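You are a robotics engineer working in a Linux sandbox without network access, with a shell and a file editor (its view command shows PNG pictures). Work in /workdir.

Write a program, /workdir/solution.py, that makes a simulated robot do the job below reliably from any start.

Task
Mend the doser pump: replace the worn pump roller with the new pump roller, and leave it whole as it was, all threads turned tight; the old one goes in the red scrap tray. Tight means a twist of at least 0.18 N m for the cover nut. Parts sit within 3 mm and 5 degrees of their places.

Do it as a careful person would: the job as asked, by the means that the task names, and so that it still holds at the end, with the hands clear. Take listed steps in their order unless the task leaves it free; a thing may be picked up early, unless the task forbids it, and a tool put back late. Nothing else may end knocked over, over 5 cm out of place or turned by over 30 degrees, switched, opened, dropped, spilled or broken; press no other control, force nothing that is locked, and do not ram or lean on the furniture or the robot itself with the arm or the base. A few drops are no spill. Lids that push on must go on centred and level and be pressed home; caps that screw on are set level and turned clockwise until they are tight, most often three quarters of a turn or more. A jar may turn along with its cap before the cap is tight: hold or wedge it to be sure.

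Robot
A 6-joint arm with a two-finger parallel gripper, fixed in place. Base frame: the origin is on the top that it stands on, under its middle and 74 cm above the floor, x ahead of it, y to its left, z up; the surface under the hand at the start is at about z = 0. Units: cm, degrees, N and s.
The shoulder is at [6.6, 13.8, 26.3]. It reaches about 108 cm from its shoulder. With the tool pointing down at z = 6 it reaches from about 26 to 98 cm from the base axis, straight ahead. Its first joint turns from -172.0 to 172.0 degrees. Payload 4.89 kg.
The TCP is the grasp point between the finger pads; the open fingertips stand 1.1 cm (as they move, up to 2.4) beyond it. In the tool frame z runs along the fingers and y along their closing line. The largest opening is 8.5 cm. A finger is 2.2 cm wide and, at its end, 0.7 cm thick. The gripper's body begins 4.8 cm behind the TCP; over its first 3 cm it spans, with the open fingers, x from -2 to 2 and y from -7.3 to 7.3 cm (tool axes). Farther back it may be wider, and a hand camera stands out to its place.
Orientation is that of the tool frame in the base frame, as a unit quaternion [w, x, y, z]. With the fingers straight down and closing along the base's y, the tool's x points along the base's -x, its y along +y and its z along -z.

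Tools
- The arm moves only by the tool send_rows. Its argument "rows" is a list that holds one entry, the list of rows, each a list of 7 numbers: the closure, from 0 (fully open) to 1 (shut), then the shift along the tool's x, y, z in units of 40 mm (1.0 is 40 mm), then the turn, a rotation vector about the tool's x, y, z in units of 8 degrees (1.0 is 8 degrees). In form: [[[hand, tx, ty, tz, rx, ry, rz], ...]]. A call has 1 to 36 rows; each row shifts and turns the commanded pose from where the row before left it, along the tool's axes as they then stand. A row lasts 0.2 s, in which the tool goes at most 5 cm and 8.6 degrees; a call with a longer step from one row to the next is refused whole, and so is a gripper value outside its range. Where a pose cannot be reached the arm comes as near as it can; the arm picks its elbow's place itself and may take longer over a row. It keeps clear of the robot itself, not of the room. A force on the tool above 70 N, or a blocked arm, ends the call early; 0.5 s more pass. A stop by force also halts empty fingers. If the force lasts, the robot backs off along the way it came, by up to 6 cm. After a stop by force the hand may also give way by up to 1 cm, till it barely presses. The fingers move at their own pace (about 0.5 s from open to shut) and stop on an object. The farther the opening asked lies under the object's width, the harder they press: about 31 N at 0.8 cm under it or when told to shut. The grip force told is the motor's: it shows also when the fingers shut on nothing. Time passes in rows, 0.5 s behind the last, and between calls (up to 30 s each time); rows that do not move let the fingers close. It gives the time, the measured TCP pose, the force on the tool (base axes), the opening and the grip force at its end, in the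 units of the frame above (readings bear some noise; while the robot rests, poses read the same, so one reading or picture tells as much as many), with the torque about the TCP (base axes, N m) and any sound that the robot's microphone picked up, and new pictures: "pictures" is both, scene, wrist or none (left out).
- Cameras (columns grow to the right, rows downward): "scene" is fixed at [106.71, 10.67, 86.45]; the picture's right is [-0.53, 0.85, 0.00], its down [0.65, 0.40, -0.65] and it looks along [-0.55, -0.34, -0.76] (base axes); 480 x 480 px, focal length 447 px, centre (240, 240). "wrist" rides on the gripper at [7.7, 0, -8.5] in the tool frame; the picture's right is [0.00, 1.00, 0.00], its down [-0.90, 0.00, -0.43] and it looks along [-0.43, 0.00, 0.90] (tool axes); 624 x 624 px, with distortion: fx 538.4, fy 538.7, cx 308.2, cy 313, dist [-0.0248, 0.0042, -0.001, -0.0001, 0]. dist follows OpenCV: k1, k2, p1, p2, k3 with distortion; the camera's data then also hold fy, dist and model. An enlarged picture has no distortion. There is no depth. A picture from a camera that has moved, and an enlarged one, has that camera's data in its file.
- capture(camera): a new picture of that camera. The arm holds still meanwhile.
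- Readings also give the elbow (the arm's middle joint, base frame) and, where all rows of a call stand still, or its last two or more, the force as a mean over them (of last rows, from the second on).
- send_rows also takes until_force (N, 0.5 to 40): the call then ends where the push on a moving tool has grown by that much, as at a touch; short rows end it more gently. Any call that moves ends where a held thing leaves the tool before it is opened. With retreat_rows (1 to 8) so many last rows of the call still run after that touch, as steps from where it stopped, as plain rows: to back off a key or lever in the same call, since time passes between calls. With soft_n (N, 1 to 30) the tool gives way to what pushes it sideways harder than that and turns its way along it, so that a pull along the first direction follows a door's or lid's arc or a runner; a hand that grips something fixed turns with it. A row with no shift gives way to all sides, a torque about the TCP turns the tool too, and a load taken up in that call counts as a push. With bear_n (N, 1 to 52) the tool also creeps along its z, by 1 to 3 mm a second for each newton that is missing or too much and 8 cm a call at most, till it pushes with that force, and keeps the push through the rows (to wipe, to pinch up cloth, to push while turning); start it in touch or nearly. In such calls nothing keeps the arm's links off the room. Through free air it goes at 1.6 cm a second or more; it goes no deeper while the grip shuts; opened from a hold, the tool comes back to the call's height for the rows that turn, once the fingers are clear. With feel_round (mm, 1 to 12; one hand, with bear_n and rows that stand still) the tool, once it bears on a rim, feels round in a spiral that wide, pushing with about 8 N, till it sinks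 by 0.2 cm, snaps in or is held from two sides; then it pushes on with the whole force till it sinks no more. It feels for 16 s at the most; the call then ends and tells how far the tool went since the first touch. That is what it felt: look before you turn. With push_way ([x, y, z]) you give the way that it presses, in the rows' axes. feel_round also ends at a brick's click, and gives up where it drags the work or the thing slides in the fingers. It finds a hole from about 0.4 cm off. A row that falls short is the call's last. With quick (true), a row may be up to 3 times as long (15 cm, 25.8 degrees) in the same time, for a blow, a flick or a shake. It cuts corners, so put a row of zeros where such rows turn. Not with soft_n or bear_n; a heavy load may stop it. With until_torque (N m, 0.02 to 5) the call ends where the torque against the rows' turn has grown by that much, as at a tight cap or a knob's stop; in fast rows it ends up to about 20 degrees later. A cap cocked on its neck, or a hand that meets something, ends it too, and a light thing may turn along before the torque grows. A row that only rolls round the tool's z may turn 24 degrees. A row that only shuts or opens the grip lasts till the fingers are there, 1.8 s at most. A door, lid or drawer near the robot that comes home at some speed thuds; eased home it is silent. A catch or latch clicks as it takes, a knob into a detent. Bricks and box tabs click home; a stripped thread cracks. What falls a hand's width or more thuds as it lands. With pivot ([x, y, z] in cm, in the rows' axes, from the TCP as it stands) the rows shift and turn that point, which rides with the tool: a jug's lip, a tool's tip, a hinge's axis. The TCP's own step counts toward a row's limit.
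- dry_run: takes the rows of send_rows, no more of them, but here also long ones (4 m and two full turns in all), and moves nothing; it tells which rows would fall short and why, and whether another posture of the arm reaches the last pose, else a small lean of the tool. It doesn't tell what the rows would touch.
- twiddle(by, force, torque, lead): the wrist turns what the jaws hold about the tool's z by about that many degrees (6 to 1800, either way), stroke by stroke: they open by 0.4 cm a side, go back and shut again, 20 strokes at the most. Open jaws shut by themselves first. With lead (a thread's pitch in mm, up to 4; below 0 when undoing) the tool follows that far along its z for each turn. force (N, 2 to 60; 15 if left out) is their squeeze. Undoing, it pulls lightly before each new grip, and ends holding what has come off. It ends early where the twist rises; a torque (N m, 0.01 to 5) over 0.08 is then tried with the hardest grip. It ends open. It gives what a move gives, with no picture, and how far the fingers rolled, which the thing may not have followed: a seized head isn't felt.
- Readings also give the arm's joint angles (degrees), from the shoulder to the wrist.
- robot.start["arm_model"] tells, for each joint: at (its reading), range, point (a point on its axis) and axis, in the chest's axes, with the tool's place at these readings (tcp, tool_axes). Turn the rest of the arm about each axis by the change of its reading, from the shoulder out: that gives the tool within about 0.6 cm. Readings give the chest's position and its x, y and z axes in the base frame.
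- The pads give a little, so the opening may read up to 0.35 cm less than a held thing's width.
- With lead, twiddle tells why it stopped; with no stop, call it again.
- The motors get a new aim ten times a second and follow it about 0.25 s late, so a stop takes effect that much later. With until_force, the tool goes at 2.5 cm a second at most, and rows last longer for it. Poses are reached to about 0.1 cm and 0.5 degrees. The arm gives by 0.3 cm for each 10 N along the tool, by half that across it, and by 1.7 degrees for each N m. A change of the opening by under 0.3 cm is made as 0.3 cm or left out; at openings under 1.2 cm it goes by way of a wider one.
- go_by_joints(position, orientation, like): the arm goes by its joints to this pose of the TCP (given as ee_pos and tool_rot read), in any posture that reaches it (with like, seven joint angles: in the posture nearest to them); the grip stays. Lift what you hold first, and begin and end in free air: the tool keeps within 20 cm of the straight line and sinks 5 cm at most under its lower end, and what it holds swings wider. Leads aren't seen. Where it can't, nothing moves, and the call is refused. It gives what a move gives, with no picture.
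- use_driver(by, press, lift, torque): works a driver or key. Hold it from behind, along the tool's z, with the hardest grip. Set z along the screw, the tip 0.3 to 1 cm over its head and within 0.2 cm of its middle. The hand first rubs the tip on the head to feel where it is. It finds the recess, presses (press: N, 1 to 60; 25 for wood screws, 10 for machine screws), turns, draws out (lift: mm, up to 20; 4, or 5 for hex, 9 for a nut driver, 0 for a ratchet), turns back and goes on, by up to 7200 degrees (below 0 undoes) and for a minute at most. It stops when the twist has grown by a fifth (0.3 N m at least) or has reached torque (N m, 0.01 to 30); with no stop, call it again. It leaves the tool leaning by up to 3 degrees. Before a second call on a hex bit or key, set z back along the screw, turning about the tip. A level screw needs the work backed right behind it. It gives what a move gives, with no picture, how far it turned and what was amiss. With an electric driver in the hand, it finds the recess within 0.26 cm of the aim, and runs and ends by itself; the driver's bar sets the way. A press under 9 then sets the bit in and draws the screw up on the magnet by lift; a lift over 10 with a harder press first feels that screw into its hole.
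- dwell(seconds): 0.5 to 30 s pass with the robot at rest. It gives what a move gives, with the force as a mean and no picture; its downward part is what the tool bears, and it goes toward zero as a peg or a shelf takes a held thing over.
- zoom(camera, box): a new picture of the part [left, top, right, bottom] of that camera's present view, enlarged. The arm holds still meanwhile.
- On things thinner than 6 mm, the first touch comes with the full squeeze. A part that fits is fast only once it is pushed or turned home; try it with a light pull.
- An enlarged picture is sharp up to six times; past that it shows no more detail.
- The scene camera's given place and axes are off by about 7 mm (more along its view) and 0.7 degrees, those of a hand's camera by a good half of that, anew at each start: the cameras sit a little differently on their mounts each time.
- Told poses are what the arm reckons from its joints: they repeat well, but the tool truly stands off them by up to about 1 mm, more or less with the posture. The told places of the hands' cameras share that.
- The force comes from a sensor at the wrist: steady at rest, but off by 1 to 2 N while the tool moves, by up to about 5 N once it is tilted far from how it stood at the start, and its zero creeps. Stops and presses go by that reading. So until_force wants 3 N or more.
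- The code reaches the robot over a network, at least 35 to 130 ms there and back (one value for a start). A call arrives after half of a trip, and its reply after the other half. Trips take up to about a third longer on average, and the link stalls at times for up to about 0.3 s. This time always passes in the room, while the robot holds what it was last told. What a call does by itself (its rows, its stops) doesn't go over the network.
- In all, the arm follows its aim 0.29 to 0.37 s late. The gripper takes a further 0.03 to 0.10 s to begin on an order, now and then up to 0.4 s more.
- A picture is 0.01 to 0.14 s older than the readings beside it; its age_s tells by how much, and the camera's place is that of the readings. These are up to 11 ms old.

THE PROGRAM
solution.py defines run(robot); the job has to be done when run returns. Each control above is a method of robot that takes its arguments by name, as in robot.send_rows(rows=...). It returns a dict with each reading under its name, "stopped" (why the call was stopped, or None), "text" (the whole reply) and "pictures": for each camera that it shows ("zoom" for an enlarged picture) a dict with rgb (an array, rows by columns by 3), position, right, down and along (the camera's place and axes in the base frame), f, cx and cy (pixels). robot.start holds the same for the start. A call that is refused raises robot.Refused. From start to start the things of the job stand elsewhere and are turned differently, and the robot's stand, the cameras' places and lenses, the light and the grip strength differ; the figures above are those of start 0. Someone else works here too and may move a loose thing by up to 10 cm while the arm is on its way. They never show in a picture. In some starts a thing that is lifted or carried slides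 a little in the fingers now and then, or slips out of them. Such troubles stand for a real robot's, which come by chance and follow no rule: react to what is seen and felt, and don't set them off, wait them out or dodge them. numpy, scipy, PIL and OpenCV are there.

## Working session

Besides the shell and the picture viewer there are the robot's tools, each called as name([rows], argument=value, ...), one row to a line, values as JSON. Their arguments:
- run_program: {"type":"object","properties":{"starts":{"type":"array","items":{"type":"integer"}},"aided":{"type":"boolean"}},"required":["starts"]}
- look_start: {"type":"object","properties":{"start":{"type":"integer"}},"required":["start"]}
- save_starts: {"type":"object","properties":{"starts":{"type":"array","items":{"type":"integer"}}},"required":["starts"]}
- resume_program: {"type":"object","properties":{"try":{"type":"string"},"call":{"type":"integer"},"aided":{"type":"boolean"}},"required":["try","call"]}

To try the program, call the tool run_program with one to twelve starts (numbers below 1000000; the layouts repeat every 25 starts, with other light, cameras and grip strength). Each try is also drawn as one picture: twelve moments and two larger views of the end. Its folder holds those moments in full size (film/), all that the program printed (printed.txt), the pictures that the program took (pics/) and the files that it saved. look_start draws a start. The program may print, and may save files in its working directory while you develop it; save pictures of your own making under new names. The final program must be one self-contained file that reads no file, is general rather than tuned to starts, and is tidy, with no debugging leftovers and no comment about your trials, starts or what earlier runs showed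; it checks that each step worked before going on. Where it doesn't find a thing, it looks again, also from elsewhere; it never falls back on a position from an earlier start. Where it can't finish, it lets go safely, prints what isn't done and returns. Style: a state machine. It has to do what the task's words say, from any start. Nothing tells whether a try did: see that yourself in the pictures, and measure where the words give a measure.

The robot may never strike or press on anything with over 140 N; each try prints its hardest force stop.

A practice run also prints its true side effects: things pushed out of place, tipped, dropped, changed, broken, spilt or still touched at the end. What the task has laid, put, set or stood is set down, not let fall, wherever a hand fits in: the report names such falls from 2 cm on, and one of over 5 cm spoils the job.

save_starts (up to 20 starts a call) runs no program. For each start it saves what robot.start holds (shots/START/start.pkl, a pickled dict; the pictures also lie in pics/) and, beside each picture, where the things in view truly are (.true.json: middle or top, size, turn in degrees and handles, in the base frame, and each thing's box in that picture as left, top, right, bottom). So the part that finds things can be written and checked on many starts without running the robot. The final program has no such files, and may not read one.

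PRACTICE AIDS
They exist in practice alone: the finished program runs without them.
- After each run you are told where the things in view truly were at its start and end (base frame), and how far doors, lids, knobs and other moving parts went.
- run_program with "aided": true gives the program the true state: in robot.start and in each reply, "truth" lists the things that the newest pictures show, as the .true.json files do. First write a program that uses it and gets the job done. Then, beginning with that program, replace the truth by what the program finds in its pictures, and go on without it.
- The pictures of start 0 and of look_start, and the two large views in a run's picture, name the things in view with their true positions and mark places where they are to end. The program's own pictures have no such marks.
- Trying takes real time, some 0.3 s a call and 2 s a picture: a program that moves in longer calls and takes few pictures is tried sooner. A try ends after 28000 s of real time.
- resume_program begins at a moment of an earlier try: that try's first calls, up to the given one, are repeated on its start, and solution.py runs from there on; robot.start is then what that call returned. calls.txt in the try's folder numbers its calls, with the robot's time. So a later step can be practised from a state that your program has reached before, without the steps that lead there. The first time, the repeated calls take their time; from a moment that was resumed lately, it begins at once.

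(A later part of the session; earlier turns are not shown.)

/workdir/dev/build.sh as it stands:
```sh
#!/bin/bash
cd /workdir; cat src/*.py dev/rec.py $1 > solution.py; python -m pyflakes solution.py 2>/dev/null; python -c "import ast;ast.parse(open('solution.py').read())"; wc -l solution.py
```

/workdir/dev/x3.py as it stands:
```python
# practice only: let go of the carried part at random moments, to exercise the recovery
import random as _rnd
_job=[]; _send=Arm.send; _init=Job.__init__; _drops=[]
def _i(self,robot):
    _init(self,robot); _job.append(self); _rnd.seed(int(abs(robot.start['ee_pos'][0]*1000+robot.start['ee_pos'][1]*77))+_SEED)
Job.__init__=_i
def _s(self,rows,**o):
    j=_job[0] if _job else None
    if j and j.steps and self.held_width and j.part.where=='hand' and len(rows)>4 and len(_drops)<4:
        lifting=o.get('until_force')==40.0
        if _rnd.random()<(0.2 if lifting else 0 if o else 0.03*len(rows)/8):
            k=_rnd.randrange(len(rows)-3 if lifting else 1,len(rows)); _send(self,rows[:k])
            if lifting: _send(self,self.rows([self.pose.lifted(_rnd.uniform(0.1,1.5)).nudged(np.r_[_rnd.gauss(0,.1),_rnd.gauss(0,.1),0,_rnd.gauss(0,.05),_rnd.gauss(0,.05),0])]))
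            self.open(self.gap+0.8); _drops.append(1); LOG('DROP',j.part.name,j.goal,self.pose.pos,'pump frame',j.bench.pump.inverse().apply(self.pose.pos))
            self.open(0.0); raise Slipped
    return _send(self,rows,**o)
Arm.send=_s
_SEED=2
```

```bash
cd /workdir; cat src/f_arm.py src/g_bench.py
```

```text
# ---------------------------------------------------------------- the arm

DOWN = np.diag([-1.0, 1.0, -1.0])
FULL_GAP = 8.5
ROLL_RANGE = 160.0
BASE_AXIS = np.array([6.0, 0.0, 0.0])
NEAR_REACH, FAR_REACH = 32.0, 82.0   # from the first joint's axis, with the tool pointing down
LEFTMOST = 50.0                      # farther left, the folded arm's elbow meets the robot's stand


def hand(place, yaw, lean=0.0):
    """The tool pointing down. Its camera looks along yaw; a lean above zero raises the camera."""
    return Pose(place, turn("z", yaw) @ DOWN @ turn("y", lean))


def polar(place):
    """Distance and bearing from the first joint's axis, and height."""
    return np.array([apart(place, BASE_AXIS), bearing(raised(place, 0) - BASE_AXIS), place[2]])


def from_polar(distance, angle, z):
    return raised(BASE_AXIS + distance * heading(angle), z)


def within_reach(place):
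    """The nearest place at which the hand can look down and roll."""
    distance, angle, z = polar(place)
    near = NEAR_REACH + (9 if angle > LEFTMOST else 0)
    return from_polar(np.clip(distance, near, FAR_REACH - max(0, z - 25)), angle, z)


def outward_lean(place):
    """The lean that the hand needs to get down to a place close to the robot."""
    return float(np.clip(2.8 * (29.7 - polar(place)[0]), 0, 27))


def facing(place):
    """The yaw at which the wrist's roll is in the middle of its range."""
    distance, angle, _ = polar(raised(place, 0))
    return angle - math.degrees(math.asin(min(1.0, 13.4 / distance)))


def roll(place, yaw):
    return wrap(yaw - facing(place))


def attitude(pose):
    """A tool pose's yaw, unwrapped as the wrist has it, and its lean as a rotation vector."""
    _, _, z, w = Rotation.from_matrix(pose.rot @ DOWN).as_quat()
    yaw = math.degrees(2 * math.atan2(z, w))
    lean = Rotation.from_matrix(turn("z", -yaw) @ pose.rot @ DOWN).as_rotvec(degrees=True)
    return np.r_[facing(pose.pos) + roll(pose.pos, yaw), lean]


def between(start, goal, stride, swing):
    """Poses from start to goal, on an arc round the robot, in steps that fit a row."""
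    first, last = (np.r_[polar(pose.pos), attitude(pose)] for pose in (start, goal))
    change = last - first
    length = math.hypot(change[0], max(first[0], last[0]) * math.radians(change[1]), change[2])
    count = max(1, math.ceil(length / stride), math.ceil(np.linalg.norm(change[3:]) / swing))
    return [Pose(from_polar(distance, angle, z),
                 turn("z", yaw) @ Rotation.from_rotvec(lean, degrees=True).as_matrix() @ DOWN)
            for distance, angle, z, yaw, *lean in np.linspace(first, last, count + 1)[1:]]


class Arm:
    """Moves of the tool. While it holds a part, any move raises Slipped once the part is gone."""

    def __init__(self, robot):
        self.robot, self.closure, self.held_width = robot, 0.0, None
        self.note(robot.start)

    def note(self, reply):
        w, x, y, z = reply["tool_rot"]
        self.pose = Pose(reply["ee_pos"], Rotation.from_quat([x, y, z, w]).as_matrix())
        self.gap, self.force = reply["finger_gap"], np.array(reply["contact_force"])
        self.stopped = reply["stopped"]
        if self.held_width and self.gap < self.held_width - 0.6:
            self.held_width = None
            raise Slipped

    @property
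    def yaw(self):
        return attitude(self.pose)[0]

    def send(self, rows, **options):
        """Send rows; tells whether something stopped them."""
        for first in range(0, len(rows), 36):
            self.note(self.robot.send_rows(rows=[rows[first:first + 36]], **options))
            if self.stopped:
                return True
        return False

    def still(self, count=1):
        return [[self.closure, 0, 0, 0, 0, 0, 0]] * count

    def rows(self, goals, stride=4.0, swing=8.0):
        rows, last = [], self.pose
        for goal in goals:
            for pose in between(last, goal, stride, swing):
                step = last.inverse() @ pose
                spin = Rotation.from_matrix(step.rot).as_rotvec(degrees=True)
                rows.append([self.closure, *(step.pos / 4).tolist(), *(spin / 8).tolist()])
                last = pose
            rows += self.still()
        return rows

    def reaches(self, *goals):
        return "short" not in self.robot.dry_run(rows=[self.rows(goals, 30.0, 30.0)[:36]])["text"]

    def move(self, *goals, stride=4.0):
        """Go through the poses in free air."""
        if self.send(self.rows(goals, stride) + self.still()):
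            raise Blocked(f"the arm was stopped: {self.stopped}")
        if np.linalg.norm(self.pose.pos - goals[-1].pos) > 1.0:
            raise Blocked("a place is out of reach")

    def feel(self, goal, force=3.0, stride=0.2):
        """Go slowly towards a pose; tells whether a touch ended the way."""
        return self.send(self.rows([goal], stride), until_force=force)

    def settle(self):
        """Bear down, giving way to the sides, so that the held part's chamfer draws it in."""
        self.send(self.still(12), bear_n=10, soft_n=1)
        self.send(self.rows([self.pose.lifted(np.clip(0.03 * self.force[2], 0, 0.3))]) + self.still())

    def feel_round(self):
        """Bear down and circle till the held part finds its hole."""
        self.send(self.still(3), bear_n=10, feel_round=2)

    def twist(self, torque):
        """Turn what is between the fingers clockwise; tells whether the twist rose to the torque."""
        self.aim_gap(self.gap)
        reply = self.robot.twiddle(by=180, force=30, lead=10 * PITCH, torque=torque)
        self.note(reply)
        LOG("twiddle", reply["text"].replace("\n", " | ")[-330:])
        return "rose to the torque" in reply["text"]

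    def rise(self, height):
        self.move(self.pose.lifted(height), stride=2.0)

    def roll_rows(self, angle, rate=22.0, lead=0.0):
        """Rows that raise the yaw by angle while the tool draws back by lead per turn."""
        count = max(1, math.ceil(abs(angle) / rate))
        return [[self.closure, 0, 0, -lead * angle / 360 / count / 4, 0, 0, -angle / count / 8]] * count

    def roll_to(self, yaw):
        if self.send(self.roll_rows(yaw - self.yaw) + self.still(2)):
            raise Blocked(f"the arm was stopped: {self.stopped}")

    def aim_gap(self, gap):
        """Set the opening that the next rows ask for."""
        self.closure, self.held_width = float(np.clip(1 - gap / FULL_GAP, 0, 1)), None

    def open(self, gap):
        self.aim_gap(gap)
        self.send(self.still(2))

    def grip(self, width):
        """Shut on a part; tells whether the opening matches its width."""
        self.open(0.0)
        self.held_width = width if abs(self.gap - width) < 0.4 else None
        return self.held_width is not None


# ---------------------------------------------------------------- what stands where

LEAN_LOW, LEAN_HIGH = -36.0, 56.0    # the hand's leans that bring a lying part upright
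STANDING = 35.0                      # tilt up to which a part is taken from its top
SEEN, SURE = 0.5, 0.62               # support at which a thing counts as seen, and as seen beyond doubt

# Level discs that wrap the hand: place in the tool's frame, radius, and how far it hangs below that.
HAND = np.array([(0, 2.4, 1.2, 1.4, 1.2), (0, -2.4, 1.2, 1.4, 1.2),
                 (0, 4.3, -3.5, 2.4, 1.8), (0, -4.3, -3.5, 2.4, 1.8),
                 (0, 0, -9, 4.5, 3.5), (8.3, 0, -8.5, 3.2, 2.4), (0, 0, -17, 6, 4), (0, 0, -24, 14, 11)])
CAMERA_DISC = 5


@dataclass(eq=False)
class Part:
    name: str
    kind: Kind
    colour: str
    seat: tuple            # its place in the pump's frame
    where: str = "pump"    # pump, hand, loose or tray
    pose: Pose = None      # where it was last seen or put
    spot: Pose = None      # where it waits while the pump is open
    flip: float = 0.0      # 180 if the hand took it off the pump from the other side
    tries: int = 0
    balked: tuple = ()     # yaws at which the hand met something on its way down to it
    missed: tuple = ()     # places at which a close look did not find it

    @property
    def bulk(self):
        return self.kind.shape.swollen(0.3), self.pose

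    @property
    def middle(self):
        return self.pose.apply((0, 0, self.kind.height / 2))

    @property
    def lies(self):
        return STANDING < self.pose.tilt < 180 - STANDING

    def grip(self, yaw):
        """Where along its bore the fingers meet it at this yaw, and its width there."""
        by_its_ends = abs(heading(yaw + 90) @ self.pose.axis) > 0.7
        return (self.kind.height / 2, self.kind.height) if by_its_ends else (self.kind.waist, self.kind.width)


def grip_height(kind):
    return kind.height - kind.bite + tip_length(kind.width)


def grip_pose(part, yaw, lean=None):
    """The tool round a part: along its bore if it stands, else with the fingertips just off the ground."""
    kind, pose = part.kind, part.pose
    lean = outward_lean(pose.pos) if lean is None else lean
    if pose.tilt < STANDING:
        tips = Pose(pose.apply((0, 0, kind.height - kind.bite)), levelling(pose.axis).T @ hand(UP, yaw, lean).rot)
        return tips @ Pose((0, 0, -tip_length(kind.width)))
    along, width = part.grip(yaw)
    tool = hand(pose.apply((0, 0, along)), yaw, lean)
    spare = tool.pos[2] - kind.shape.lowest(pose) - 0.3 - 1.1 * abs(math.sin(math.radians(lean)))
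    return tool @ Pose((0, 0, spare / math.cos(math.radians(lean)) - tip_length(width)))


class Bench:
    """What is known of the pump, its parts and the table round them."""

    def __init__(self):
        self.nuts = [Part(f"cover nut {number}", NUT, "black", (x, 0, NUT_SEAT))
                     for number, x in ((1, STUD_X), (2, -STUD_X))]
        self.cover = Part("cover", COVER, "glass", (0, 0, COVER_SEAT))
        self.bridge = Part("rotor bridge", BRIDGE, "teal", (0, 0, BRIDGE_SEAT))
        self.worn = Part("worn roller", ROLLER, "brown", (0, -PIN_Y, ROLLER_SEAT))
        self.sound = Part("sound roller", ROLLER, "white", (0, PIN_Y, ROLLER_SEAT))
        self.new = Part("new roller", ROLLER, "white", self.worn.seat, "loose")
        self.parts = [*self.nuts, self.cover, self.bridge, self.worn, self.sound, self.new]
        self.pump = self.chart = self.tray = self.in_work = None
        self.shunned = []

    # ---- the pump

    def seat_of(self, part):
        return self.pump @ Pose(part.seat)

    def on_pump(self, places):
        local = self.pump.inverse().apply(places)
        return (abs(local[..., 0]) < 8.4) & (abs(local[..., 1] + 1) < 8)

    def pump_shape(self):
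        return sum((part.kind.shape.at(*part.seat) for part in self.parts if part.where == "pump"), HOUSING)

    def set_pump(self, pose):
        self.pump = pose
        for part in self.parts:
            if part.where == "pump":
                part.pose = self.seat_of(part)

    def sight_pump(self, views, guess=None):
        """Correct the pump's pose by close pictures; tells whether the pump is there."""
        shape = self.pump_shape()
        pose = fit(shape, guess or self.pump, views, (0.3, 0.3, 0, 0, 0, 1.5), reach=0.25)
        LOG("pump", (pose.pos - self.pump.pos)[:2], wrap(pose.yaw - self.pump.yaw), support(shape, pose, views))
        if support(shape, pose, views) < 0.45:
            return False
        self.set_pump(pose)
        return True

    def spot_pump(self, views):
        """Search the pictures for the pump, whole or open; tells whether it was found."""
        _, rough = max((search_pump(view, self.pump.pos, 26, PUMP_COLOURS[:2]) for view in views),
                       key=lambda entry: entry[0])
        if rough is None:
            return False
        turns = [rough @ Pose(rot=turn("z", angle)) for angle in np.arange(-15, 15.1, 1.5)]
        guesses = scan(self.pump_shape(), views, turns, plane((0, 0), 2.5, 0, 0.2).reshape(-1, 3), 0.2)
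        return self.sight_pump(views, guesses[0])

    # ---- loose parts

    def hindrances(self, part):
        """The other parts, as far as they hide what is behind them."""
        return [other.bulk for other in self.parts if other is not part and other.pose
                and other.where != "hand" and not (other is self.cover and other.where == "pump")]

    def sight_part(self, part, views, reach=0.4):
        """Fit a loose part where it is believed to be: its support and its pose."""
        blocks = self.hindrances(part) + ([] if self.on_pump(part.pose.pos) else [(PUMP_BULK, self.pump)])
        return refine(part, part.pose, [view.behind(*blocks) for view in views], reach, by_colour=False)

    def candidates(self, part, views, centre, span, propped):
        """Fits of a loose part at the likeliest places on the table and, unless it is the new one, on the pump."""
        levels = [((0, BOARD_TOP), False)]
        if part.pose:
            levels += [((BODY_TOP + 0.2, COVER_TOP if self.cover.where == "pump" else BRIDGE_SEAT), True)]
        for floors, on_pump in levels:
            places = plane(centre, span, floors[0] + 0.4 + 0.6 * part.kind.height)
            weights = np.interp(self.chart.read(self.chart.to_tall, places), (-6, -5, 0, 3), (0, 0.5, 0.6, 1))
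            seeing = views if on_pump else [view.behind((PUMP_BULK, self.pump)) for view in views]
            count = (3 if on_pump else 2) if propped else 5 if part.pose else 8
            for place in patches(part, seeing, places, weights * (self.on_pump(places) == on_pump), count):
                yield from search_part(part, seeing, place, floors, propped)
        if part.pose:
            yield from (refine(part, self.seat_of(part).lifted(lift), views) for lift in (0, THREAD))
            yield from search_part(part, views, self.seat_of(part).pos, part.seat[2:], propped)

    def spot_part(self, part, views, centre, span):
        """Search the pictures for a loose part, lying flat or else propped up; tells whether it was found."""
        views = [view.behind(*self.hindrances(part)) for view in views]
        taken = [other.middle for other in self.parts if other is not part and other.pose and other.kind is not COVER]
        found = []
        for propped in (False, True):
            if not any(score > SURE for score, _ in found):
                for score, pose in self.candidates(part, views, centre, span, propped):
                    middle = pose.apply((0, 0, part.kind.height / 2))
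                    if part.kind is COVER or all(np.linalg.norm(middle - place) > 1.8 for place in taken):
                        found.append((score - 0.15 * sum(apart(middle, place) < 2 for place in part.missed), pose))
        score, pose = max((entry for entry in found if entry[0] > SEEN), default=(0, None),
                          key=lambda entry: entry[0] - apart(entry[1].pos, centre) / 200)
        LOG("spotted", part.name, score, pose and (pose.pos, pose.tilt), sorted([entry[0] for entry in found])[::-1][:4])
        self.found = found  # DEV
        if pose is None:
            return False
        if part.kind is ROLLER and pose.axis[2] < 0:
            pose = pose @ Pose((0, 0, ROLLER.height), turn("y", 180))
        if part.pose and pose.rot[:, 0] @ part.pose.rot[:, 0] < 0:
            pose = pose @ Pose(rot=turn("z", 180))
        part.pose = pose
        return True

    # ---- room

    def solids(self):
        """Drums (x, y, radius, top) round the pump and the parts that lie, or are to lie, beside it."""
        drums = [(*self.pump.apply((x, y, 0))[:2], radius, top) for x, y, radius, _, top in PUMP_BULK.drums]
        for part in self.parts:
            pose = part.pose if part.where == "loose" else part.spot
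            if pose and part is not self.in_work:
                drums += [(*pose.apply((x, y, top))[:2], radius, pose.pos[2] + top)
                          for x, y, radius, _, top in part.kind.shape.drums + part.kind.shape.glass]
        return drums + self.shunned

    def hand_room(self, places, rot):
        """For a tool at each of the places, the level room round each disc of the hand."""
        points = np.asarray(places)[..., None, :] + HAND[:, :3] @ rot.T
        level = points[..., 2] - HAND[:, 4]
        room = self.chart.read(self.chart.to_tall, points) + np.where(level > 10, 0.35 * level, 0)
        room = np.where(level < TRAY_RIM + 0.5, self.chart.read(self.chart.to_things, points), room)
        room = np.where(level > 27, 99, room)
        for x, y, radius, top in self.solids():
            distance = np.hypot(points[..., 0] - x, points[..., 1] - y) - radius
            room = np.where(level < top, np.minimum(room, distance), room)
        return room - HAND[:, 3]

    def crowding(self, places, rot, first=0):
        return (np.maximum(2.5 - self.hand_room(places, rot)[..., first:], 0) ** 2).sum(-1)

    def free_places(self, footprint):
        """Places within reach, and how far a footprint (x, y, radius) stays from all things at each."""
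        places = self.chart.cells[::2, ::2].reshape(-1, 3)
        places = places[self.chart.read(self.chart.to_things, places) > 2]
        way = places - BASE_AXIS
        distance, angle = np.linalg.norm(way, axis=1), np.degrees(np.arctan2(way[:, 1], way[:, 0]))
        places = places[(distance > NEAR_REACH) & (distance < FAR_REACH) & (angle < LEFTMOST)]
        points = places[:, None] + footprint * (1, 1, 0)
        room = self.chart.read(self.chart.to_things, points)
        for x, y, radius, _ in self.solids():
            room = np.minimum(room, np.hypot(points[..., 0] - x, points[..., 1] - y) - radius)
        return places, (room - footprint[:, 2]).min(1)

    def choose_spot(self, kind):
        """A pose on bare table near the pump, with room for the part and for the hand."""
        drums = np.array(kind.shape.drums + kind.shape.glass)
        best = math.inf, None
        for yaw in range(0, 360, 20):
            places, room = self.free_places(np.c_[(drums[:, :3] @ turn("z", yaw).T)[:, :2], drums[:, 2]])
            cost = (np.linalg.norm(places - self.pump.pos, axis=1) / 8 + 0.5 * np.maximum(6 - room, 0) ** 2
                    + self.crowding(places + grip_height(kind) * UP, hand(UP, yaw + kind.across).rot)
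                    + 0.02 * np.maximum(16 - self.chart.read(self.chart.to_tall, places), 0) ** 2
                    + 0.03 * np.maximum(NEAR_REACH + 8 - np.linalg.norm(places - BASE_AXIS, axis=1), 0) ** 2
                    + np.where(room < 0.5, math.inf, 0))
            if len(cost) and cost.min() < best[0]:
                best = cost.min(), Pose(places[cost.argmin()], turn("z", yaw))
        if best[1] is None:
            raise Trouble("there is no room to lay a part down")
        return best[1]

    def leaning_sites(self, near):
        """Places on bare table, each with a yaw at which the hand can lean both ways; the best first."""
        places, room = self.free_places(np.array([(0, 0, 3.0)]))
        sites = []
        for yaw in range(0, 360, 15):
            cost = np.linalg.norm(places - near, axis=1) / 15 + 0.5 * np.maximum(6 - room, 0) ** 2
            cost += sum(self.crowding(places + 2.7 * UP, hand(UP, yaw, lean).rot) for lean in (LEAN_LOW, LEAN_HIGH))
            cost += 0.3 * np.maximum(np.linalg.norm(places + 20 * heading(yaw), axis=1) - 80, 0)
            fitting = (index for index in np.argsort(cost) if abs(roll(places[index], yaw)) < 90)
            sites += [(cost[index], places[index], yaw) for index in itertools.islice(fitting, 0, 40, 10)]
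        sites.sort(key=lambda site: site[0])
        LOG("sites", sites[:2])
        return [site[1:] for site in sites]

    def choose_sweep(self, place):
        """The widest range of yaws through which the hand can roll over a nut."""
        rolls = np.arange(-ROLL_RANGE, ROLL_RANGE + 1, 10)
        rooms = [self.hand_room(place, hand(place, facing(place) + angle).rot)[CAMERA_DISC] for angle in rolls]
        for steps in (30, 25, 20, 15):
            least = np.lib.stride_tricks.sliding_window_view(rooms, steps + 1).min(1)
            if least.max() > 1.5:
                break
        return facing(place) + rolls[[least.argmax(), least.argmax() + steps]]
```

```bash
cd /workdir; cat src/h_job.py
```

```text
# ---------------------------------------------------------------- the job

SURVEY_Z, TRAVEL_Z, ABOVE_ALL = 45.0, 21.0, 34.0
LOOKING_GAP = 6.5
ASKEW = 7.0               # tilt in the fingers up to which a part is put on the pump
SNUG, TIGHT = 0.12, 0.32  # twist that ends the running down, and the final twist
TRIES = 14                # setbacks that are put up with for each part
MOST_STATES = 400


class Job:
    """The state machine: each state is a method that returns the next state.

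    The steps name a part and where it is to go: loose (aside), tray or pump."""

    def __init__(self, robot):
        self.robot, self.arm, self.bench = robot, Arm(robot), Bench()
        self.mount, self.cast = np.zeros(6), None
        self.held, self.views, self.lookouts = None, [], []
        bench = self.bench
        self.steps = [(part, "loose") for part in (*bench.nuts, bench.cover, bench.bridge)] + [(bench.worn, "tray")]
        self.steps += [(part, "pump") for part in (bench.new, bench.bridge, bench.cover, *bench.nuts)]

    @property
    def part(self):
        return self.steps[0][0]

    @property
    def goal(self):
        return self.steps[0][1]

    def run(self):
        state, count = self.survey, 0
        while state:
            try:
                count += 1
                if count > MOST_STATES:
                    raise Trouble("there were too many setbacks")
                LOG("--", getattr(state, "__name__", "?"))
                state = state()
            except Slipped:
                state = self.slipped
            except Blocked as trouble:
                state = partial(self.blocked, trouble)
            except (Trouble, self.robot.Refused) as trouble:
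                state = self.give_up(trouble)

    def retry(self, state, reason):
        LOG("retry", self.part.name, reason)
        self.part.tries += 1
        if self.part.tries > TRIES:
            raise Trouble(f"the {self.part.name} {reason}")
        return state

    # ---- looking

    def look(self):
        picture = self.robot.capture(camera="wrist")["pictures"]["wrist"]
        return View(picture, self.arm.pose, self.arm.gap, self.mount, self.cast)

    def past_held(self, view, margin):
        """The view without what the held part hides."""
        if not self.arm.held_width:
            return view
        return view.behind((Shape(self.part.kind.shape.drums).swollen(margin), view.tool @ self.held))

    def look_round(self, place, z, count, spread=0.0):
        """Pictures from over a place, the hand rolled evenly round and set off to either side in turn."""
        place, side = within_reach(raised(place, z)), heading(bearing(place) + 90)
        rolls = (np.arange(count) - (count - 1) / 2) * min(360 / count, 150)
        views = []
        for angle in rolls if roll(self.arm.pose.pos, self.arm.yaw) < 0 else rolls[::-1]:
            over = within_reach(place + side * spread * (-1) ** len(views))
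            if views and not spread:
                self.arm.roll_to(facing(over) + angle)
            else:
                self.travel(hand(over, facing(over) + angle))
            views.append(self.past_held(self.look(), 0.5))
        return views

    def hover(self, tool):
        """Come down to a pose with the held part and find how it sits in the fingers; returns the last view."""
        views, kind = [], self.part.kind
        for pose in (tool.lifted(4), tool):
            self.travel(pose)
            views.append(self.look())
        close = [view.from_hand() for view in views]
        slides = np.array([(x, 0, z) for x in np.arange(-1, 1.1, 0.2) for z in np.arange(-0.4, 1.1, 0.2)])
        waist = Pose((0, 0, kind.waist))
        tipped = [Pose((self.held @ waist).pos, turn("y", tip) @ self.held.rot @ turn("z", spin)) @ waist.inverse()
                  for tip in range(-30, 31, 6) for spin in ([0] if kind.is_round else range(-16, 17, 4))]
        poses = [fit(kind.shape, guess, close, (0.3, 0.05, 0.2, 0.5, 4, 0 if kind.is_round else 2), 0.2)
                 for guess in [self.held] + scan(kind.shape, close, tipped, slides, 0.2)[:4]]
        scores = [support(kind.shape, pose, close) for pose in poses]
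        best = int(np.argmax([scores[0] + 0.1, *scores[1:]]))
        LOG("held", scores, poses[best].pos - self.held.pos, Rotation.from_matrix(poses[best].rot @ self.held.rot.T).as_rotvec(degrees=True))
        if scores[best] > 0.35:
            self.held = poses[best]
        return self.past_held(views[-1], 0.1)

    def hunt(self, part):
        """Look for a missing part: where it was last seen, then all over the table."""
        lookouts = [(part.pose.pos, 30.0)] if part.pose else []
        lookouts += [(self.bench.pump.pos + distance * heading(angle), SURVEY_Z)
                     for distance, angle in ((0, 0), (22, 0), (22, 100), (22, -100))]
        self.arm.aim_gap(FULL_GAP)
        if not any(self.bench.spot_part(part, self.look_round(place, z, 5), place, z) for place, z in lookouts):
            raise Trouble(f"the {part.name} was not found")

    def find_pump(self):
        """Find the pump again after it was moved; the spots chosen round it no longer hold."""
        bench = self.bench
        if not any(bench.spot_pump(self.look_round(bench.pump.pos, z, 4, spread=4)) for z in (30.0, SURVEY_Z)):
            raise Trouble("the pump was not found again")
        for part in bench.parts:
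            part.spot = None

    # ---- moving

    def travel(self, goal):
        """Up, across and down to a pose."""
        start, chart = self.arm.pose, self.bench.chart
        height = max(start.pos[2], goal.pos[2])
        if apart(start.pos, goal.pos) > 1.5 or abs(attitude(goal) - attitude(start)).max() > 12:
            way = np.array([pose.pos for pose in between(start, goal, 2.0, 360.0)])
            clear = not chart or chart.read(chart.to_tall, way).min() > -1
            height = max(height, TRAVEL_Z if clear else ABOVE_ALL)
        self.arm.move(Pose(raised(start.pos, height), start.rot), Pose(raised(goal.pos, height), goal.rot), goal)

    def best_yaw(self, place, yaws, extra=lambda yaw: 0):
        """The yaw that leaves the hand most room at a place, and is near the present one."""
        lean = outward_lean(place)

        def cost(yaw):
            turning = abs(roll(place, yaw) - roll(self.arm.pose.pos, self.arm.yaw))
            astray = max(abs(roll(place, yaw)) - 35, 0) if lean else 0
            return self.bench.crowding(place, hand(place, yaw, lean).rot, first=2) + extra(yaw) + astray + turning / 400
        return min((yaw for yaw in yaws if abs(roll(place, yaw)) < ROLL_RANGE), key=cost)

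    def placing_yaw(self, pose, toll=0.0):
        """The yaw at which to stand the held part at a pose; turning it end for end costs the toll."""
        place = pose.pos + grip_height(self.part.kind) * UP
        if self.part.kind.is_round:
            return self.best_yaw(place, np.arange(0, 360, 15))
        same_way = self.arm.yaw + pose.yaw - (self.arm.pose @ self.held).yaw
        return self.best_yaw(place, (same_way, same_way + 180), lambda yaw: toll * (yaw != same_way))

    def placing(self, pose, yaw):
        """The tool's pose, near this yaw, that stands the held part at a pose; round parts may spin."""
        rot = hand(pose.pos, yaw).rot
        rot = levelling(rot @ self.held.axis) @ rot
        if not self.part.kind.is_round:
            rot = turn("z", wrap(pose.yaw - bearing(rot @ self.held.rot[:, 0]), 180)) @ rot
        return Pose(pose.pos - rot @ self.held.pos, rot)

    def lowering(self, place, yaw, lean=None):
        """The tool's pose at which the held part, however it hangs, touches the ground at a place."""
        tool, kind = hand((0, 0, 0), yaw, outward_lean(place) if lean is None else lean), self.part.kind
        pose = tool @ self.held
        return Pose(place - raised(pose.apply((0, 0, kind.waist)), kind.shape.lowest(pose)), tool.rot)

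    def take(self, tool):
        """Feel down to a pose round the part and shut the fingers; tells whether they hold it.

        Where the fingers land on something, each further attempt makes do with a shallower grip."""
        part, arm = self.part, self.arm
        along, width = part.grip(arm.yaw)
        landed = arm.feel(tool, 5.0, 0.3)
        deep_enough = not landed or np.linalg.norm(arm.pose.pos - tool.pos) < min(0.3 + 0.4 * len(part.balked), 1.8)
        if landed and deep_enough:
            arm.move(arm.pose.lifted(0.15))
        if not (deep_enough and arm.grip(width)):
            LOG("missed", landed, arm.pose.pos - tool.pos, arm.gap)
            part.balked += (arm.yaw,)
            arm.open(width + 1.2)
            arm.rise(4)
            return False
        LOG("took", arm.gap, arm.pose.pos - tool.pos, arm.force)
        held = arm.pose.inverse() @ part.pose
        self.held = Pose(held.pos - held.apply((0, 0, along)) * (0, 1, 0), held.rot)
        part.balked = part.missed = ()
        return True

    def draw_up(self, height):
        """Raise the held part slowly, so that it does not bind on a pin."""
        if self.arm.feel(self.arm.pose.lifted(height), 40.0, 0.5):
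            raise Trouble(f"the {self.part.name} is stuck")

    def touch_down(self, tool):
        """Lower the held part till it bears, with the tool at about this pose; tells whether it does."""
        self.arm.move(tool.lifted(min(4, self.arm.pose.pos[2] - tool.pos[2])))
        early = self.arm.feel(tool.lifted(1.0), 5.0, 0.5)
        touched = early or self.arm.feel(tool.lifted(-1.0), 3.0, 0.15)
        LOG("touch down", early, touched, self.arm.pose.pos - tool.pos, self.arm.force)
        if early or not touched:
            self.arm.rise(5)
        return touched and not early

    def release(self, where):
        """Open the fingers round the part, which settles into its nearest way of resting."""
        part, kind, pose = self.part, self.part.kind, self.arm.pose @ self.held
        rest = min((tilt for tilt, _ in kind.rests if not 0 < tilt < STANDING), key=lambda tilt: abs(tilt - pose.tilt))
        hinge = unit(np.cross(UP, pose.axis))
        rot = Rotation.from_rotvec((rest - pose.tilt) * hinge, degrees=True).as_matrix() @ pose.rot
        settled = Pose(pose.apply((0, 0, kind.waist)), rot) @ Pose((0, 0, -kind.waist))
        part.where, part.pose = where, settled.lifted(kind.shape.lowest(pose) - kind.shape.lowest(settled))
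        self.arm.open(self.arm.gap + 1.2)

    def regrip_nut(self, place, yaw):
        """Let the nut go, roll back to a yaw and grip it again."""
        self.arm.open(NUT.width + 1.0)
        self.arm.roll_to(yaw)
        self.arm.move(hand(place, yaw))
        if not self.arm.grip(NUT.width):
            raise Slipped

    def pulls_free(self):
        """Pull lightly at the gripped nut; tells whether it followed, and followed alone."""
        start = self.arm.pose
        held_back = self.arm.feel(start.lifted(0.4), 4.0, 0.1)
        LOG("pull", held_back, self.arm.pose.pos[2] - start.pos[2], self.arm.force)
        return not held_back and self.arm.force[2] > -2.5

    # ---- states: getting the lie of the land

    def survey(self):
        """Choose where to look for the pump: first at the scene camera's hint, then all over."""
        self.arm.move(Pose(raised(self.arm.pose.pos, SURVEY_Z), self.arm.pose.rot))
        scene = View(self.robot.capture(camera="scene")["pictures"]["scene"])
        score, rough = search_pump(scene, (60, 0), 45)
        self.lookouts = ([rough.pos] if score > 0.02 else []) + [55 * heading(angle) for angle in (0, -45, 35)]
        return self.calibrate

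    def calibrate(self):
        """From the next lookout, fit the pump and the hand camera's mounting together, and chart the table."""
        if not self.lookouts:
            raise Trouble("the pump was not found")
        lookout = self.lookouts.pop(0)
        views = self.look_round(lookout, SURVEY_Z, 6, spread=9)
        self.cast = np.median([unit(table_grey(view.rgb)) for view in views], axis=0)
        for view in views:
            view.cast = self.cast
        score, pose = max((search_pump(view, lookout, 45) for view in views[::2]), key=lambda entry: entry[0])
        if score < 0.04:
            return self.calibrate
        if apart(pose.pos, lookout) > 8:
            views = self.look_round(pose.pos, SURVEY_Z, 6, spread=9)
        close = self.look_round(pose.pos, TRAVEL_Z, 4, spread=3)
        shape, mount = self.bench.pump_shape(), self.mount
        heads = Shape([(x, 0, NUT.radius, NUT_SEAT + 2.6, NUT_SEAT + NUT.height) for x in (STUD_X, -STUD_X)])
        for model, pictures, reach in ((heads, views, 1.3), (heads, views + close, 0.6), (shape, views + close, 0.15)):
            pose, mount = fit(model, pose, pictures, (1, 1, 0, 0, 0, 5), reach, mount=mount)
        LOG("survey", score, pose.pos, pose.yaw, mount[:3], np.degrees(mount[3:]), support(shape, pose, close))
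        if support(shape, pose, close) < 0.4:
            return self.calibrate
        self.mount, self.views, self.bench.chart = mount, views, Chart(views, pose)
        self.bench.set_pump(pose)
        return self.plan

    def plan(self):
        """Note the tray and the new roller, and pick spots for the parts that come off."""
        bench = self.bench
        bench.tray = search_tray(self.views, bench.pump.pos, 55)
        if not bench.spot_part(bench.new, self.views, bench.pump.pos, 55):
            self.hunt(bench.new)
        for part in (bench.cover, bench.bridge, *bench.nuts[::-1]):
            part.spot = bench.choose_spot(part.kind)
            LOG("spot", part.name, part.spot.pos, part.spot.yaw)
        return self.next_step

    def next_step(self):
        """Take up the first open step from wherever its part is."""
        if not self.steps:
            return self.inspect
        part = self.bench.in_work = self.part
        LOG("STEP", part.name, self.goal)
        if part.where == "hand":
            return self.carry
        if part.where != "pump":
            return self.examine
        return self.tell_rollers if part is self.bench.worn else self.approach

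    def step_done(self):
        self.steps.pop(0)
        return self.next_step

    def tell_rollers(self):
        """See which of the two rollers is the worn, brown one."""
        bench = self.bench
        self.arm.aim_gap(LOOKING_GAP)
        views = self.look_round(bench.pump.pos, TRAVEL_Z, 2)
        if not bench.sight_pump(views):
            return self.retry(self.refind_pump, "was not in its place")
        face = circle(0, 0, 0.85, ROLLER.height)[0]
        worn, sound = (painted(views, "brown", part.pose.apply(face))[0].mean() for part in (bench.worn, bench.sound))
        LOG("brown", worn, sound)
        if abs(worn - sound) < 0.15:
            return self.retry(self.tell_rollers, "could not be told from the sound one")
        if sound > worn:
            bench.worn.seat, bench.new.seat, bench.sound.seat = bench.sound.seat, bench.sound.seat, bench.worn.seat
< truncated lines 301-309 >
..., self.views)
        LOG("examine", score, pose.pos - part.pose.pos, pose.tilt)
        if score > 0.7 or score > SEEN and np.linalg.norm(pose.pos - part.pose.pos) < 0.3:
            part.pose = pose
        elif not self.bench.spot_part(part, self.views, part.pose.pos, 13):
            part.missed += (part.middle,)
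            return self.retry(self.search, "was not found")
        if self.goal == "tray" and self.bench.tray is not None and apart(part.middle, self.bench.tray) < 7.4:
            part.where = "tray"
            return self.step_done
        return self.approach

    # ---- states: taking a part

    def grip_yaw(self):
        """The yaw at which to take the part: square on where there is room, else as it suits."""
        part, kind, pose = self.part, self.part.kind, self.part.pose
        place, square = grip_pose(part, 0).pos, pose.yaw + kind.across + part.flip
        if part.where == "pump":
            return self.bench.choose_sweep(place)[0] if kind is NUT else self.best_yaw(place, (square, square + 180))
        if part.lies:
            tolls = {bearing(pose.axis) + angle: toll for angle, toll in ((180, 0), (0, 2), (90, 8), (270, 8))}
        else:
            tolls = {square + angle: 0 if kind.is_round else {0: 0, 180: 4}.get(angle, 8 + abs(wrap(angle, 180)) / 5)
                     for angle in range(0, 360, 15)}
        views = [view.behind((kind.shape.swollen(0.15), pose)) for view in self.views]
        pads = np.array([(x, y, 0) for x in np.arange(-1.4, 1.5, 0.2) for y in np.arange(0.5, 1.9, 0.2)])

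        def cost(yaw):
            along, width = part.grip(yaw)
            ground = raised(pose.apply((0, 0, along)), kind.shape.lowest(pose) + 0.8)
            tips = np.vstack([(pads + (0, width / 2, 0)) @ turn("z", yaw + side).T for side in (0, 180)])
            balks = sum(abs(wrap(yaw - other, 180)) < 25 for other in part.balked)
            return tolls[yaw] + 15 * balks + (60 * clutter(views, ground + tips) if kind.is_round else 0)
        return self.best_yaw(place, tolls, cost)

    def approach(self):
        """Hover over the part and look once more."""
        part = self.part
        self.arm.aim_gap(LOOKING_GAP)
        self.travel(grip_pose(part, self.grip_yaw()).lifted(4))
        views = [self.look()]
        if part.where == "pump":
            if not self.bench.sight_pump(views):
                return self.retry(self.refind_pump, "was not in its place")
            return self.grasp
        score, pose = self.bench.sight_part(part, views, reach=0.25)
        LOG("approach", score, pose.pos - part.pose.pos, pose.tilt)
        if score < 0.4:
            return self.retry(self.examine, "was not where it had been seen")
        part.pose = pose
        return self.grasp

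    def grasp(self):
        """Lower the fingers round the part and shut them."""
        part, kind, yaw = self.part, self.part.kind, self.arm.yaw
        if part.lies:
            yaw += wrap(bearing(part.pose.axis) - yaw, 90)
        tool = grip_pose(part, yaw)
        self.arm.aim_gap(part.grip(yaw)[1] + (0.6 if len(part.balked) in (2, 3, 6, 7) else 1.2))
        self.arm.move(tool @ Pose((0, 0, -2.6)))
        if not self.take(tool):
            return self.retry(self.next_step, "could not be gripped")
        if part.where == "pump":
            part.flip = 180 * (abs(wrap(part.pose.yaw + kind.across - yaw)) > 90)
        on_stud = kind is NUT and np.linalg.norm(part.pose.pos - self.bench.seat_of(part).pos) < 1
        return self.unscrew if on_stud else self.lift

    def unscrew(self):
        """Turn the nut off in strokes, till a light pull lifts it."""
        arm, turned, start = self.arm, 0.0, self.arm.pose
        low, high = self.bench.choose_sweep(start.pos)
        while turned < 3600:
            stroke = high - arm.yaw
            arm.send(arm.roll_rows(stroke, lead=PITCH) + arm.still())
            turned += stroke
            place = raised(arm.pose.pos, start.pos[2] + min(PITCH * turned / 360, THREAD))
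            if (turned > 1700 or self.part.tries) and self.pulls_free():
                LOG("off", turned, place - self.part.pose.pos)
                return self.lift
            self.regrip_nut(place, low)
        raise Trouble("a cover nut does not come off")

    def lift(self):
        """Draw the part straight up, clear of pins and pegs."""
        self.part.where = "hand"
        self.draw_up(3.6)
        return self.carry

    def carry(self):
        """Choose what to do with the held part."""
        if self.goal == "tray":
            return self.scrap
        if self.held.tilt < 180 - STANDING and abs(self.held.axis[1]) < 0.7:
            return self.stand_up
        if self.goal == "loose":
            return self.park
        lengthwise = self.part.kind is BRIDGE and abs(self.held.rot[1, 0]) < 0.7
        return self.set_aside if lengthwise or self.held.tilt < 180 - ASKEW else self.seat

    def stand_up(self):
        """Lay the part down, take it with the hand leaning one way, and put it down leaning the other way."""
        part, arm = self.part, self.arm
        for site, yaw in self.bench.leaning_sites(arm.pose.pos)[:30]:
            if arm.reaches(*(hand(site + 2.5 * UP, yaw, lean) for lean in (0, LEAN_LOW, LEAN_HIGH))):
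                break
        else:
            raise Trouble(f"there is no room to stand the {part.name} up")
        self.travel(self.lowering(site, yaw).lifted(4))
        if not self.touch_down(self.lowering(site, yaw)):
            return self.shun(site, self.stand_up)
        self.release("loose")
        leans = np.array([LEAN_LOW, LEAN_HIGH]) * min(part.pose.tilt / (LEAN_HIGH - LEAN_LOW), 1)
        first, last = leans[::-1] if heading(yaw) @ part.pose.axis > 0.5 else leans
        arm.move(grip_pose(part, yaw, first / 2).lifted(0.5), grip_pose(part, yaw, first).lifted(0.5))
        if self.take(grip_pose(part, yaw, first)):
            part.where = "hand"
            arm.move(*(self.lowering(site, yaw, lean).lifted(2) for lean in np.linspace(first, last, 4)))
            if not self.touch_down(self.lowering(site, yaw, last)):
                arm.move(hand(arm.pose.pos, yaw))
                return self.shun(site, self.carry)
            self.release("loose")
            arm.rise(5)
        arm.move(hand(arm.pose.pos + 2 * UP, yaw))
        return self.retry(self.examine, "could not be stood up")

    # ---- states: putting a part

    def shun(self, place, state):
        """Keep off a place where something was in the way."""
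        self.bench.shunned.append((place[0], place[1], self.part.kind.radius, 5.0))
        return self.retry(state, "found no place to stand")

    def park(self):
        """Set the part down on its spot, upright unless it is held lying."""
        part = self.part
        spot, part.spot = part.spot or self.bench.choose_spot(part.kind), None
        yaw = self.placing_yaw(spot)
        self.hover(self.lowering(spot.pos, yaw).lifted(5))
        upright = self.held.tilt > 180 - STANDING
        if not self.touch_down(self.placing(spot, yaw) if upright else self.lowering(spot.pos, yaw)):
            return self.shun(spot.pos, self.park)
        self.release("loose")
        return self.check

    def scrap(self):
        """Find the tray again and set the worn roller down in it."""
        bench = self.bench
        lookouts = [(bench.tray, 25.0, 3)] if bench.tray is not None else []
        lookouts += [(bench.pump.pos + 20 * heading(angle), SURVEY_Z, 5) for angle in (0, 110, -110)]
        for place, z, count in lookouts:
            bench.tray = search_tray(self.look_round(place, z, count), place, z + 5)
            if bench.tray is not None:
                break
        else:
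            raise Trouble("the scrap tray was not found")
        yaw = self.placing_yaw(Pose(bench.tray))
        view = self.hover(self.lowering(bench.tray, yaw).lifted(6))
        red, shown = painted([view], "red", circle(*bench.tray[:2], 4, TRAY_FLOOR)[0])
        LOG("tray", bench.tray, (red > 0.3).sum(), shown.sum())
        if (red > 0.3).sum() < 0.8 * shown.sum() or not self.touch_down(self.lowering(bench.tray, yaw)):
            return self.retry(self.scrap, "could not be set in the tray")
        self.release("tray")
        return self.check

    def seat(self):
        """Lower the part over its pins or studs, feeling round for them if it catches."""
        part, kind, arm, bench = self.part, self.part.kind, self.arm, self.bench
        seat = bench.seat_of(part)
        place = seat.pos + grip_height(kind) * UP
        if kind is NUT:
            yaw = bench.choose_sweep(place)[1]
        elif kind is ROLLER:
            yaw = self.best_yaw(place, seat.yaw + kind.across + np.array([0, 180]))
        else:
            yaw = self.placing_yaw(seat, toll=20)
        entry = (STUD_TOP if kind in (NUT, COVER) else PIN_TOP) - seat.pos[2]
        if not bench.sight_pump([self.hover(self.placing(seat, yaw).lifted(entry + 1.5))]):
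            return self.retry(self.refind_pump, "has no pump to go on")
        if self.held.tilt < 180 - ASKEW:
            return self.retry(self.carry, "hangs askew in the fingers")
        tool = self.placing(bench.seat_of(part), yaw)
        home = tool.pos[2] + (THREAD if kind is NUT else 0)
        arm.move(tool.lifted(entry + 0.5))
        arm.feel(tool.lifted(-0.6), 4.0, 0.12)
        LOG("seat", arm.pose.pos[2] - home, arm.pose.pos - tool.pos, arm.force)
        for coax in (arm.settle, arm.feel_round, arm.feel_round):
            if arm.pose.pos[2] > home + 0.25:
                coax()
                LOG("felt", coax.__name__, arm.pose.pos[2] - home, arm.pose.pos - tool.pos, arm.force, arm.stopped)
        if arm.pose.pos[2] > home + 0.25:
            self.draw_up(tool.pos[2] + entry + 1.5 - arm.pose.pos[2])
            return self.retry(self.set_aside if part.tries % 2 else self.seat, "does not go on")
        if kind is NUT:
            return self.screw
        self.release("pump")
        return self.check

    def set_aside(self):
        """Put the held part down so as to take it afresh."""
        self.steps.insert(0, (self.part, "loose"))
        return self.retry(self.carry, "cannot be held square")

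    def screw(self):
        """Run the nut down its thread in strokes, then tighten it."""
        arm, turned, snug = self.arm, 0.0, False
        self.part.where, self.part.pose = "pump", self.bench.seat_of(self.part)
        low, high = self.bench.choose_sweep(arm.pose.pos)
        while turned < 3600 and not snug:
            left = max(THREAD - PITCH * turned / 360, 0)
            self.regrip_nut(raised(arm.pose.pos, NUT_SEAT + grip_height(NUT) + left - 0.05), high)
            snug = arm.send(arm.roll_rows(low - high, 22.0 if left > 0.2 else 12.0, PITCH) + arm.still(),
                            until_torque=SNUG)
            turned += high - arm.yaw
            LOG("stroke", turned, snug, arm.pose.pos, arm.force)
        place = raised(arm.pose.pos, NUT_SEAT + grip_height(NUT))
        if snug and turned > 1400:
            arm.open(NUT.width + 1.0)
            arm.move(hand(place, (low + high) / 2))
            if any(arm.twist(TIGHT) for _ in range(3)):
                arm.open(NUT.width + 1.2)
                return self.check
        self.regrip_nut(place + left * UP, low)
        return self.retry(self.unscrew, "does not tighten")

    def check(self):
        """Draw the fingers off the part and see that it stands where it belongs."""
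        part, kind, bench = self.part, self.part.kind, self.bench
        self.arm.rise(3.5)
        self.arm.open(LOOKING_GAP)
        views = [self.look()]
        if part.where == "pump":
            if not bench.sight_pump(views):
                self.find_pump()
                views = self.look_round(bench.seat_of(part).pos, TRAVEL_Z, 2)
            seat = bench.seat_of(part)
            part.pose = fit(kind.shape, seat, views, (0.1, 0.1, 0.3, 2, 2, 0 if kind.is_round else 2), 0.3)
            score = support(kind.shape, part.pose, views)
            good = score > 0.4 and np.linalg.norm(part.pose.pos - seat.pos) < 0.3 and part.pose.tilt < 4
            LOG("check", score, part.pose.pos - seat.pos, part.pose.tilt)
        else:
            score, pose = bench.sight_part(part, views)
            good = score > 0.4
            LOG("check", score, pose.pos - part.pose.pos, pose.tilt)
        if good:
            return self.step_done
        part.where = "pump" if kind is NUT and part.where == "pump" else "loose"
        return self.retry(self.next_step, "does not stand where it was put")

    # ---- states: setbacks

    def slipped(self):
        self.part.where, self.part.pose = "loose", Pose(raised(self.arm.pose.pos, 0), self.part.pose.rot)
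        return self.retry(self.search, "keeps slipping from the fingers")

    def search(self):
        self.hunt(self.part)
        return self.examine

    def refind_pump(self):
        self.find_pump()
        return self.next_step

    def blocked(self, trouble):
        """Back off upwards and begin the step again, keeping off that place."""
        part, arm = self.steps and self.part, self.arm
        if not part or part.tries >= TRIES:
            raise Trouble(trouble)
        part.tries += 3
        LOG("retry blocked", trouble)
        if part.where == "hand":
            self.bench.shunned.append((*arm.pose.pos[:2], part.kind.radius, 5.0))
        else:
            part.balked += (arm.yaw,)
            arm.open(max(arm.gap, part.kind.width + 1.2))
        arm.rise(5)
        return self.next_step if self.bench.in_work else self.plan if self.bench.pump else self.survey

    # ---- states: the end

    def inspect(self):
        """Look the closed pump over, and take the hand away."""
        self.arm.aim_gap(FULL_GAP)
        views = self.look_round(self.bench.pump.pos, TRAVEL_Z, 2)
        whole = self.bench.sight_pump(views)
        self.arm.rise(ABOVE_ALL - TRAVEL_Z)
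        print("The pump is mended." if whole else "All steps are done, but the pump does not look as it should.")

    def give_up(self, trouble):
        """Put down what is held, take the hand away and tell what is left to do."""
        print(f"Not finished: {trouble}.")
        for part, goal in self.steps:
            print(f"Not done: {part.name}, to go {dict(loose='aside', tray='in the tray', pump='on the pump')[goal]}.")
        with suppress(Trouble, Slipped, self.robot.Refused):
            if self.arm.held_width and self.part.where == "hand":
                tool = self.lowering(self.bench.choose_spot(self.part.kind).pos, self.arm.yaw)
                self.travel(tool.lifted(5))
                self.arm.feel(tool.lifted(-1.0), 3.0, 0.2)
        with suppress(Trouble, self.robot.Refused):
            self.arm.open(max(self.arm.gap, 2.6) + 1.2 if self.arm.closure else FULL_GAP)
            self.arm.rise(max(ABOVE_ALL - self.arm.pose.pos[2], 0))


def run(robot):
    Job(robot).run()
```

```bash
cd /workdir; sed -n 298,312p src/h_job.py; dev/build.sh dev/x3.py
```

```text
            return self.retry(self.tell_rollers, "could not be told from the sound one")
        if sound > worn:
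            bench.worn.seat, bench.new.seat, bench.sound.seat = bench.sound.seat, bench.sound.seat, bench.worn.seat
            bench.set_pump(bench.pump)
        return self.approach

    def examine(self):
        """Look at a loose part from two sides."""
        part = self.part
        self.arm.aim_gap(LOOKING_GAP)
        self.views = self.look_round(part.pose.pos, TRAVEL_Z + (4 if part.kind is COVER else 0), 2)
        score, pose = self.bench.sight_part(part, self.views)
        LOG("examine", score, pose.pos - part.pose.pos, pose.tilt)
        if score > 0.7 or score > SEEN and np.linalg.norm(pose.pos - part.pose.pos) < 0.3:
            part.pose = pose
1696 solution.py
```

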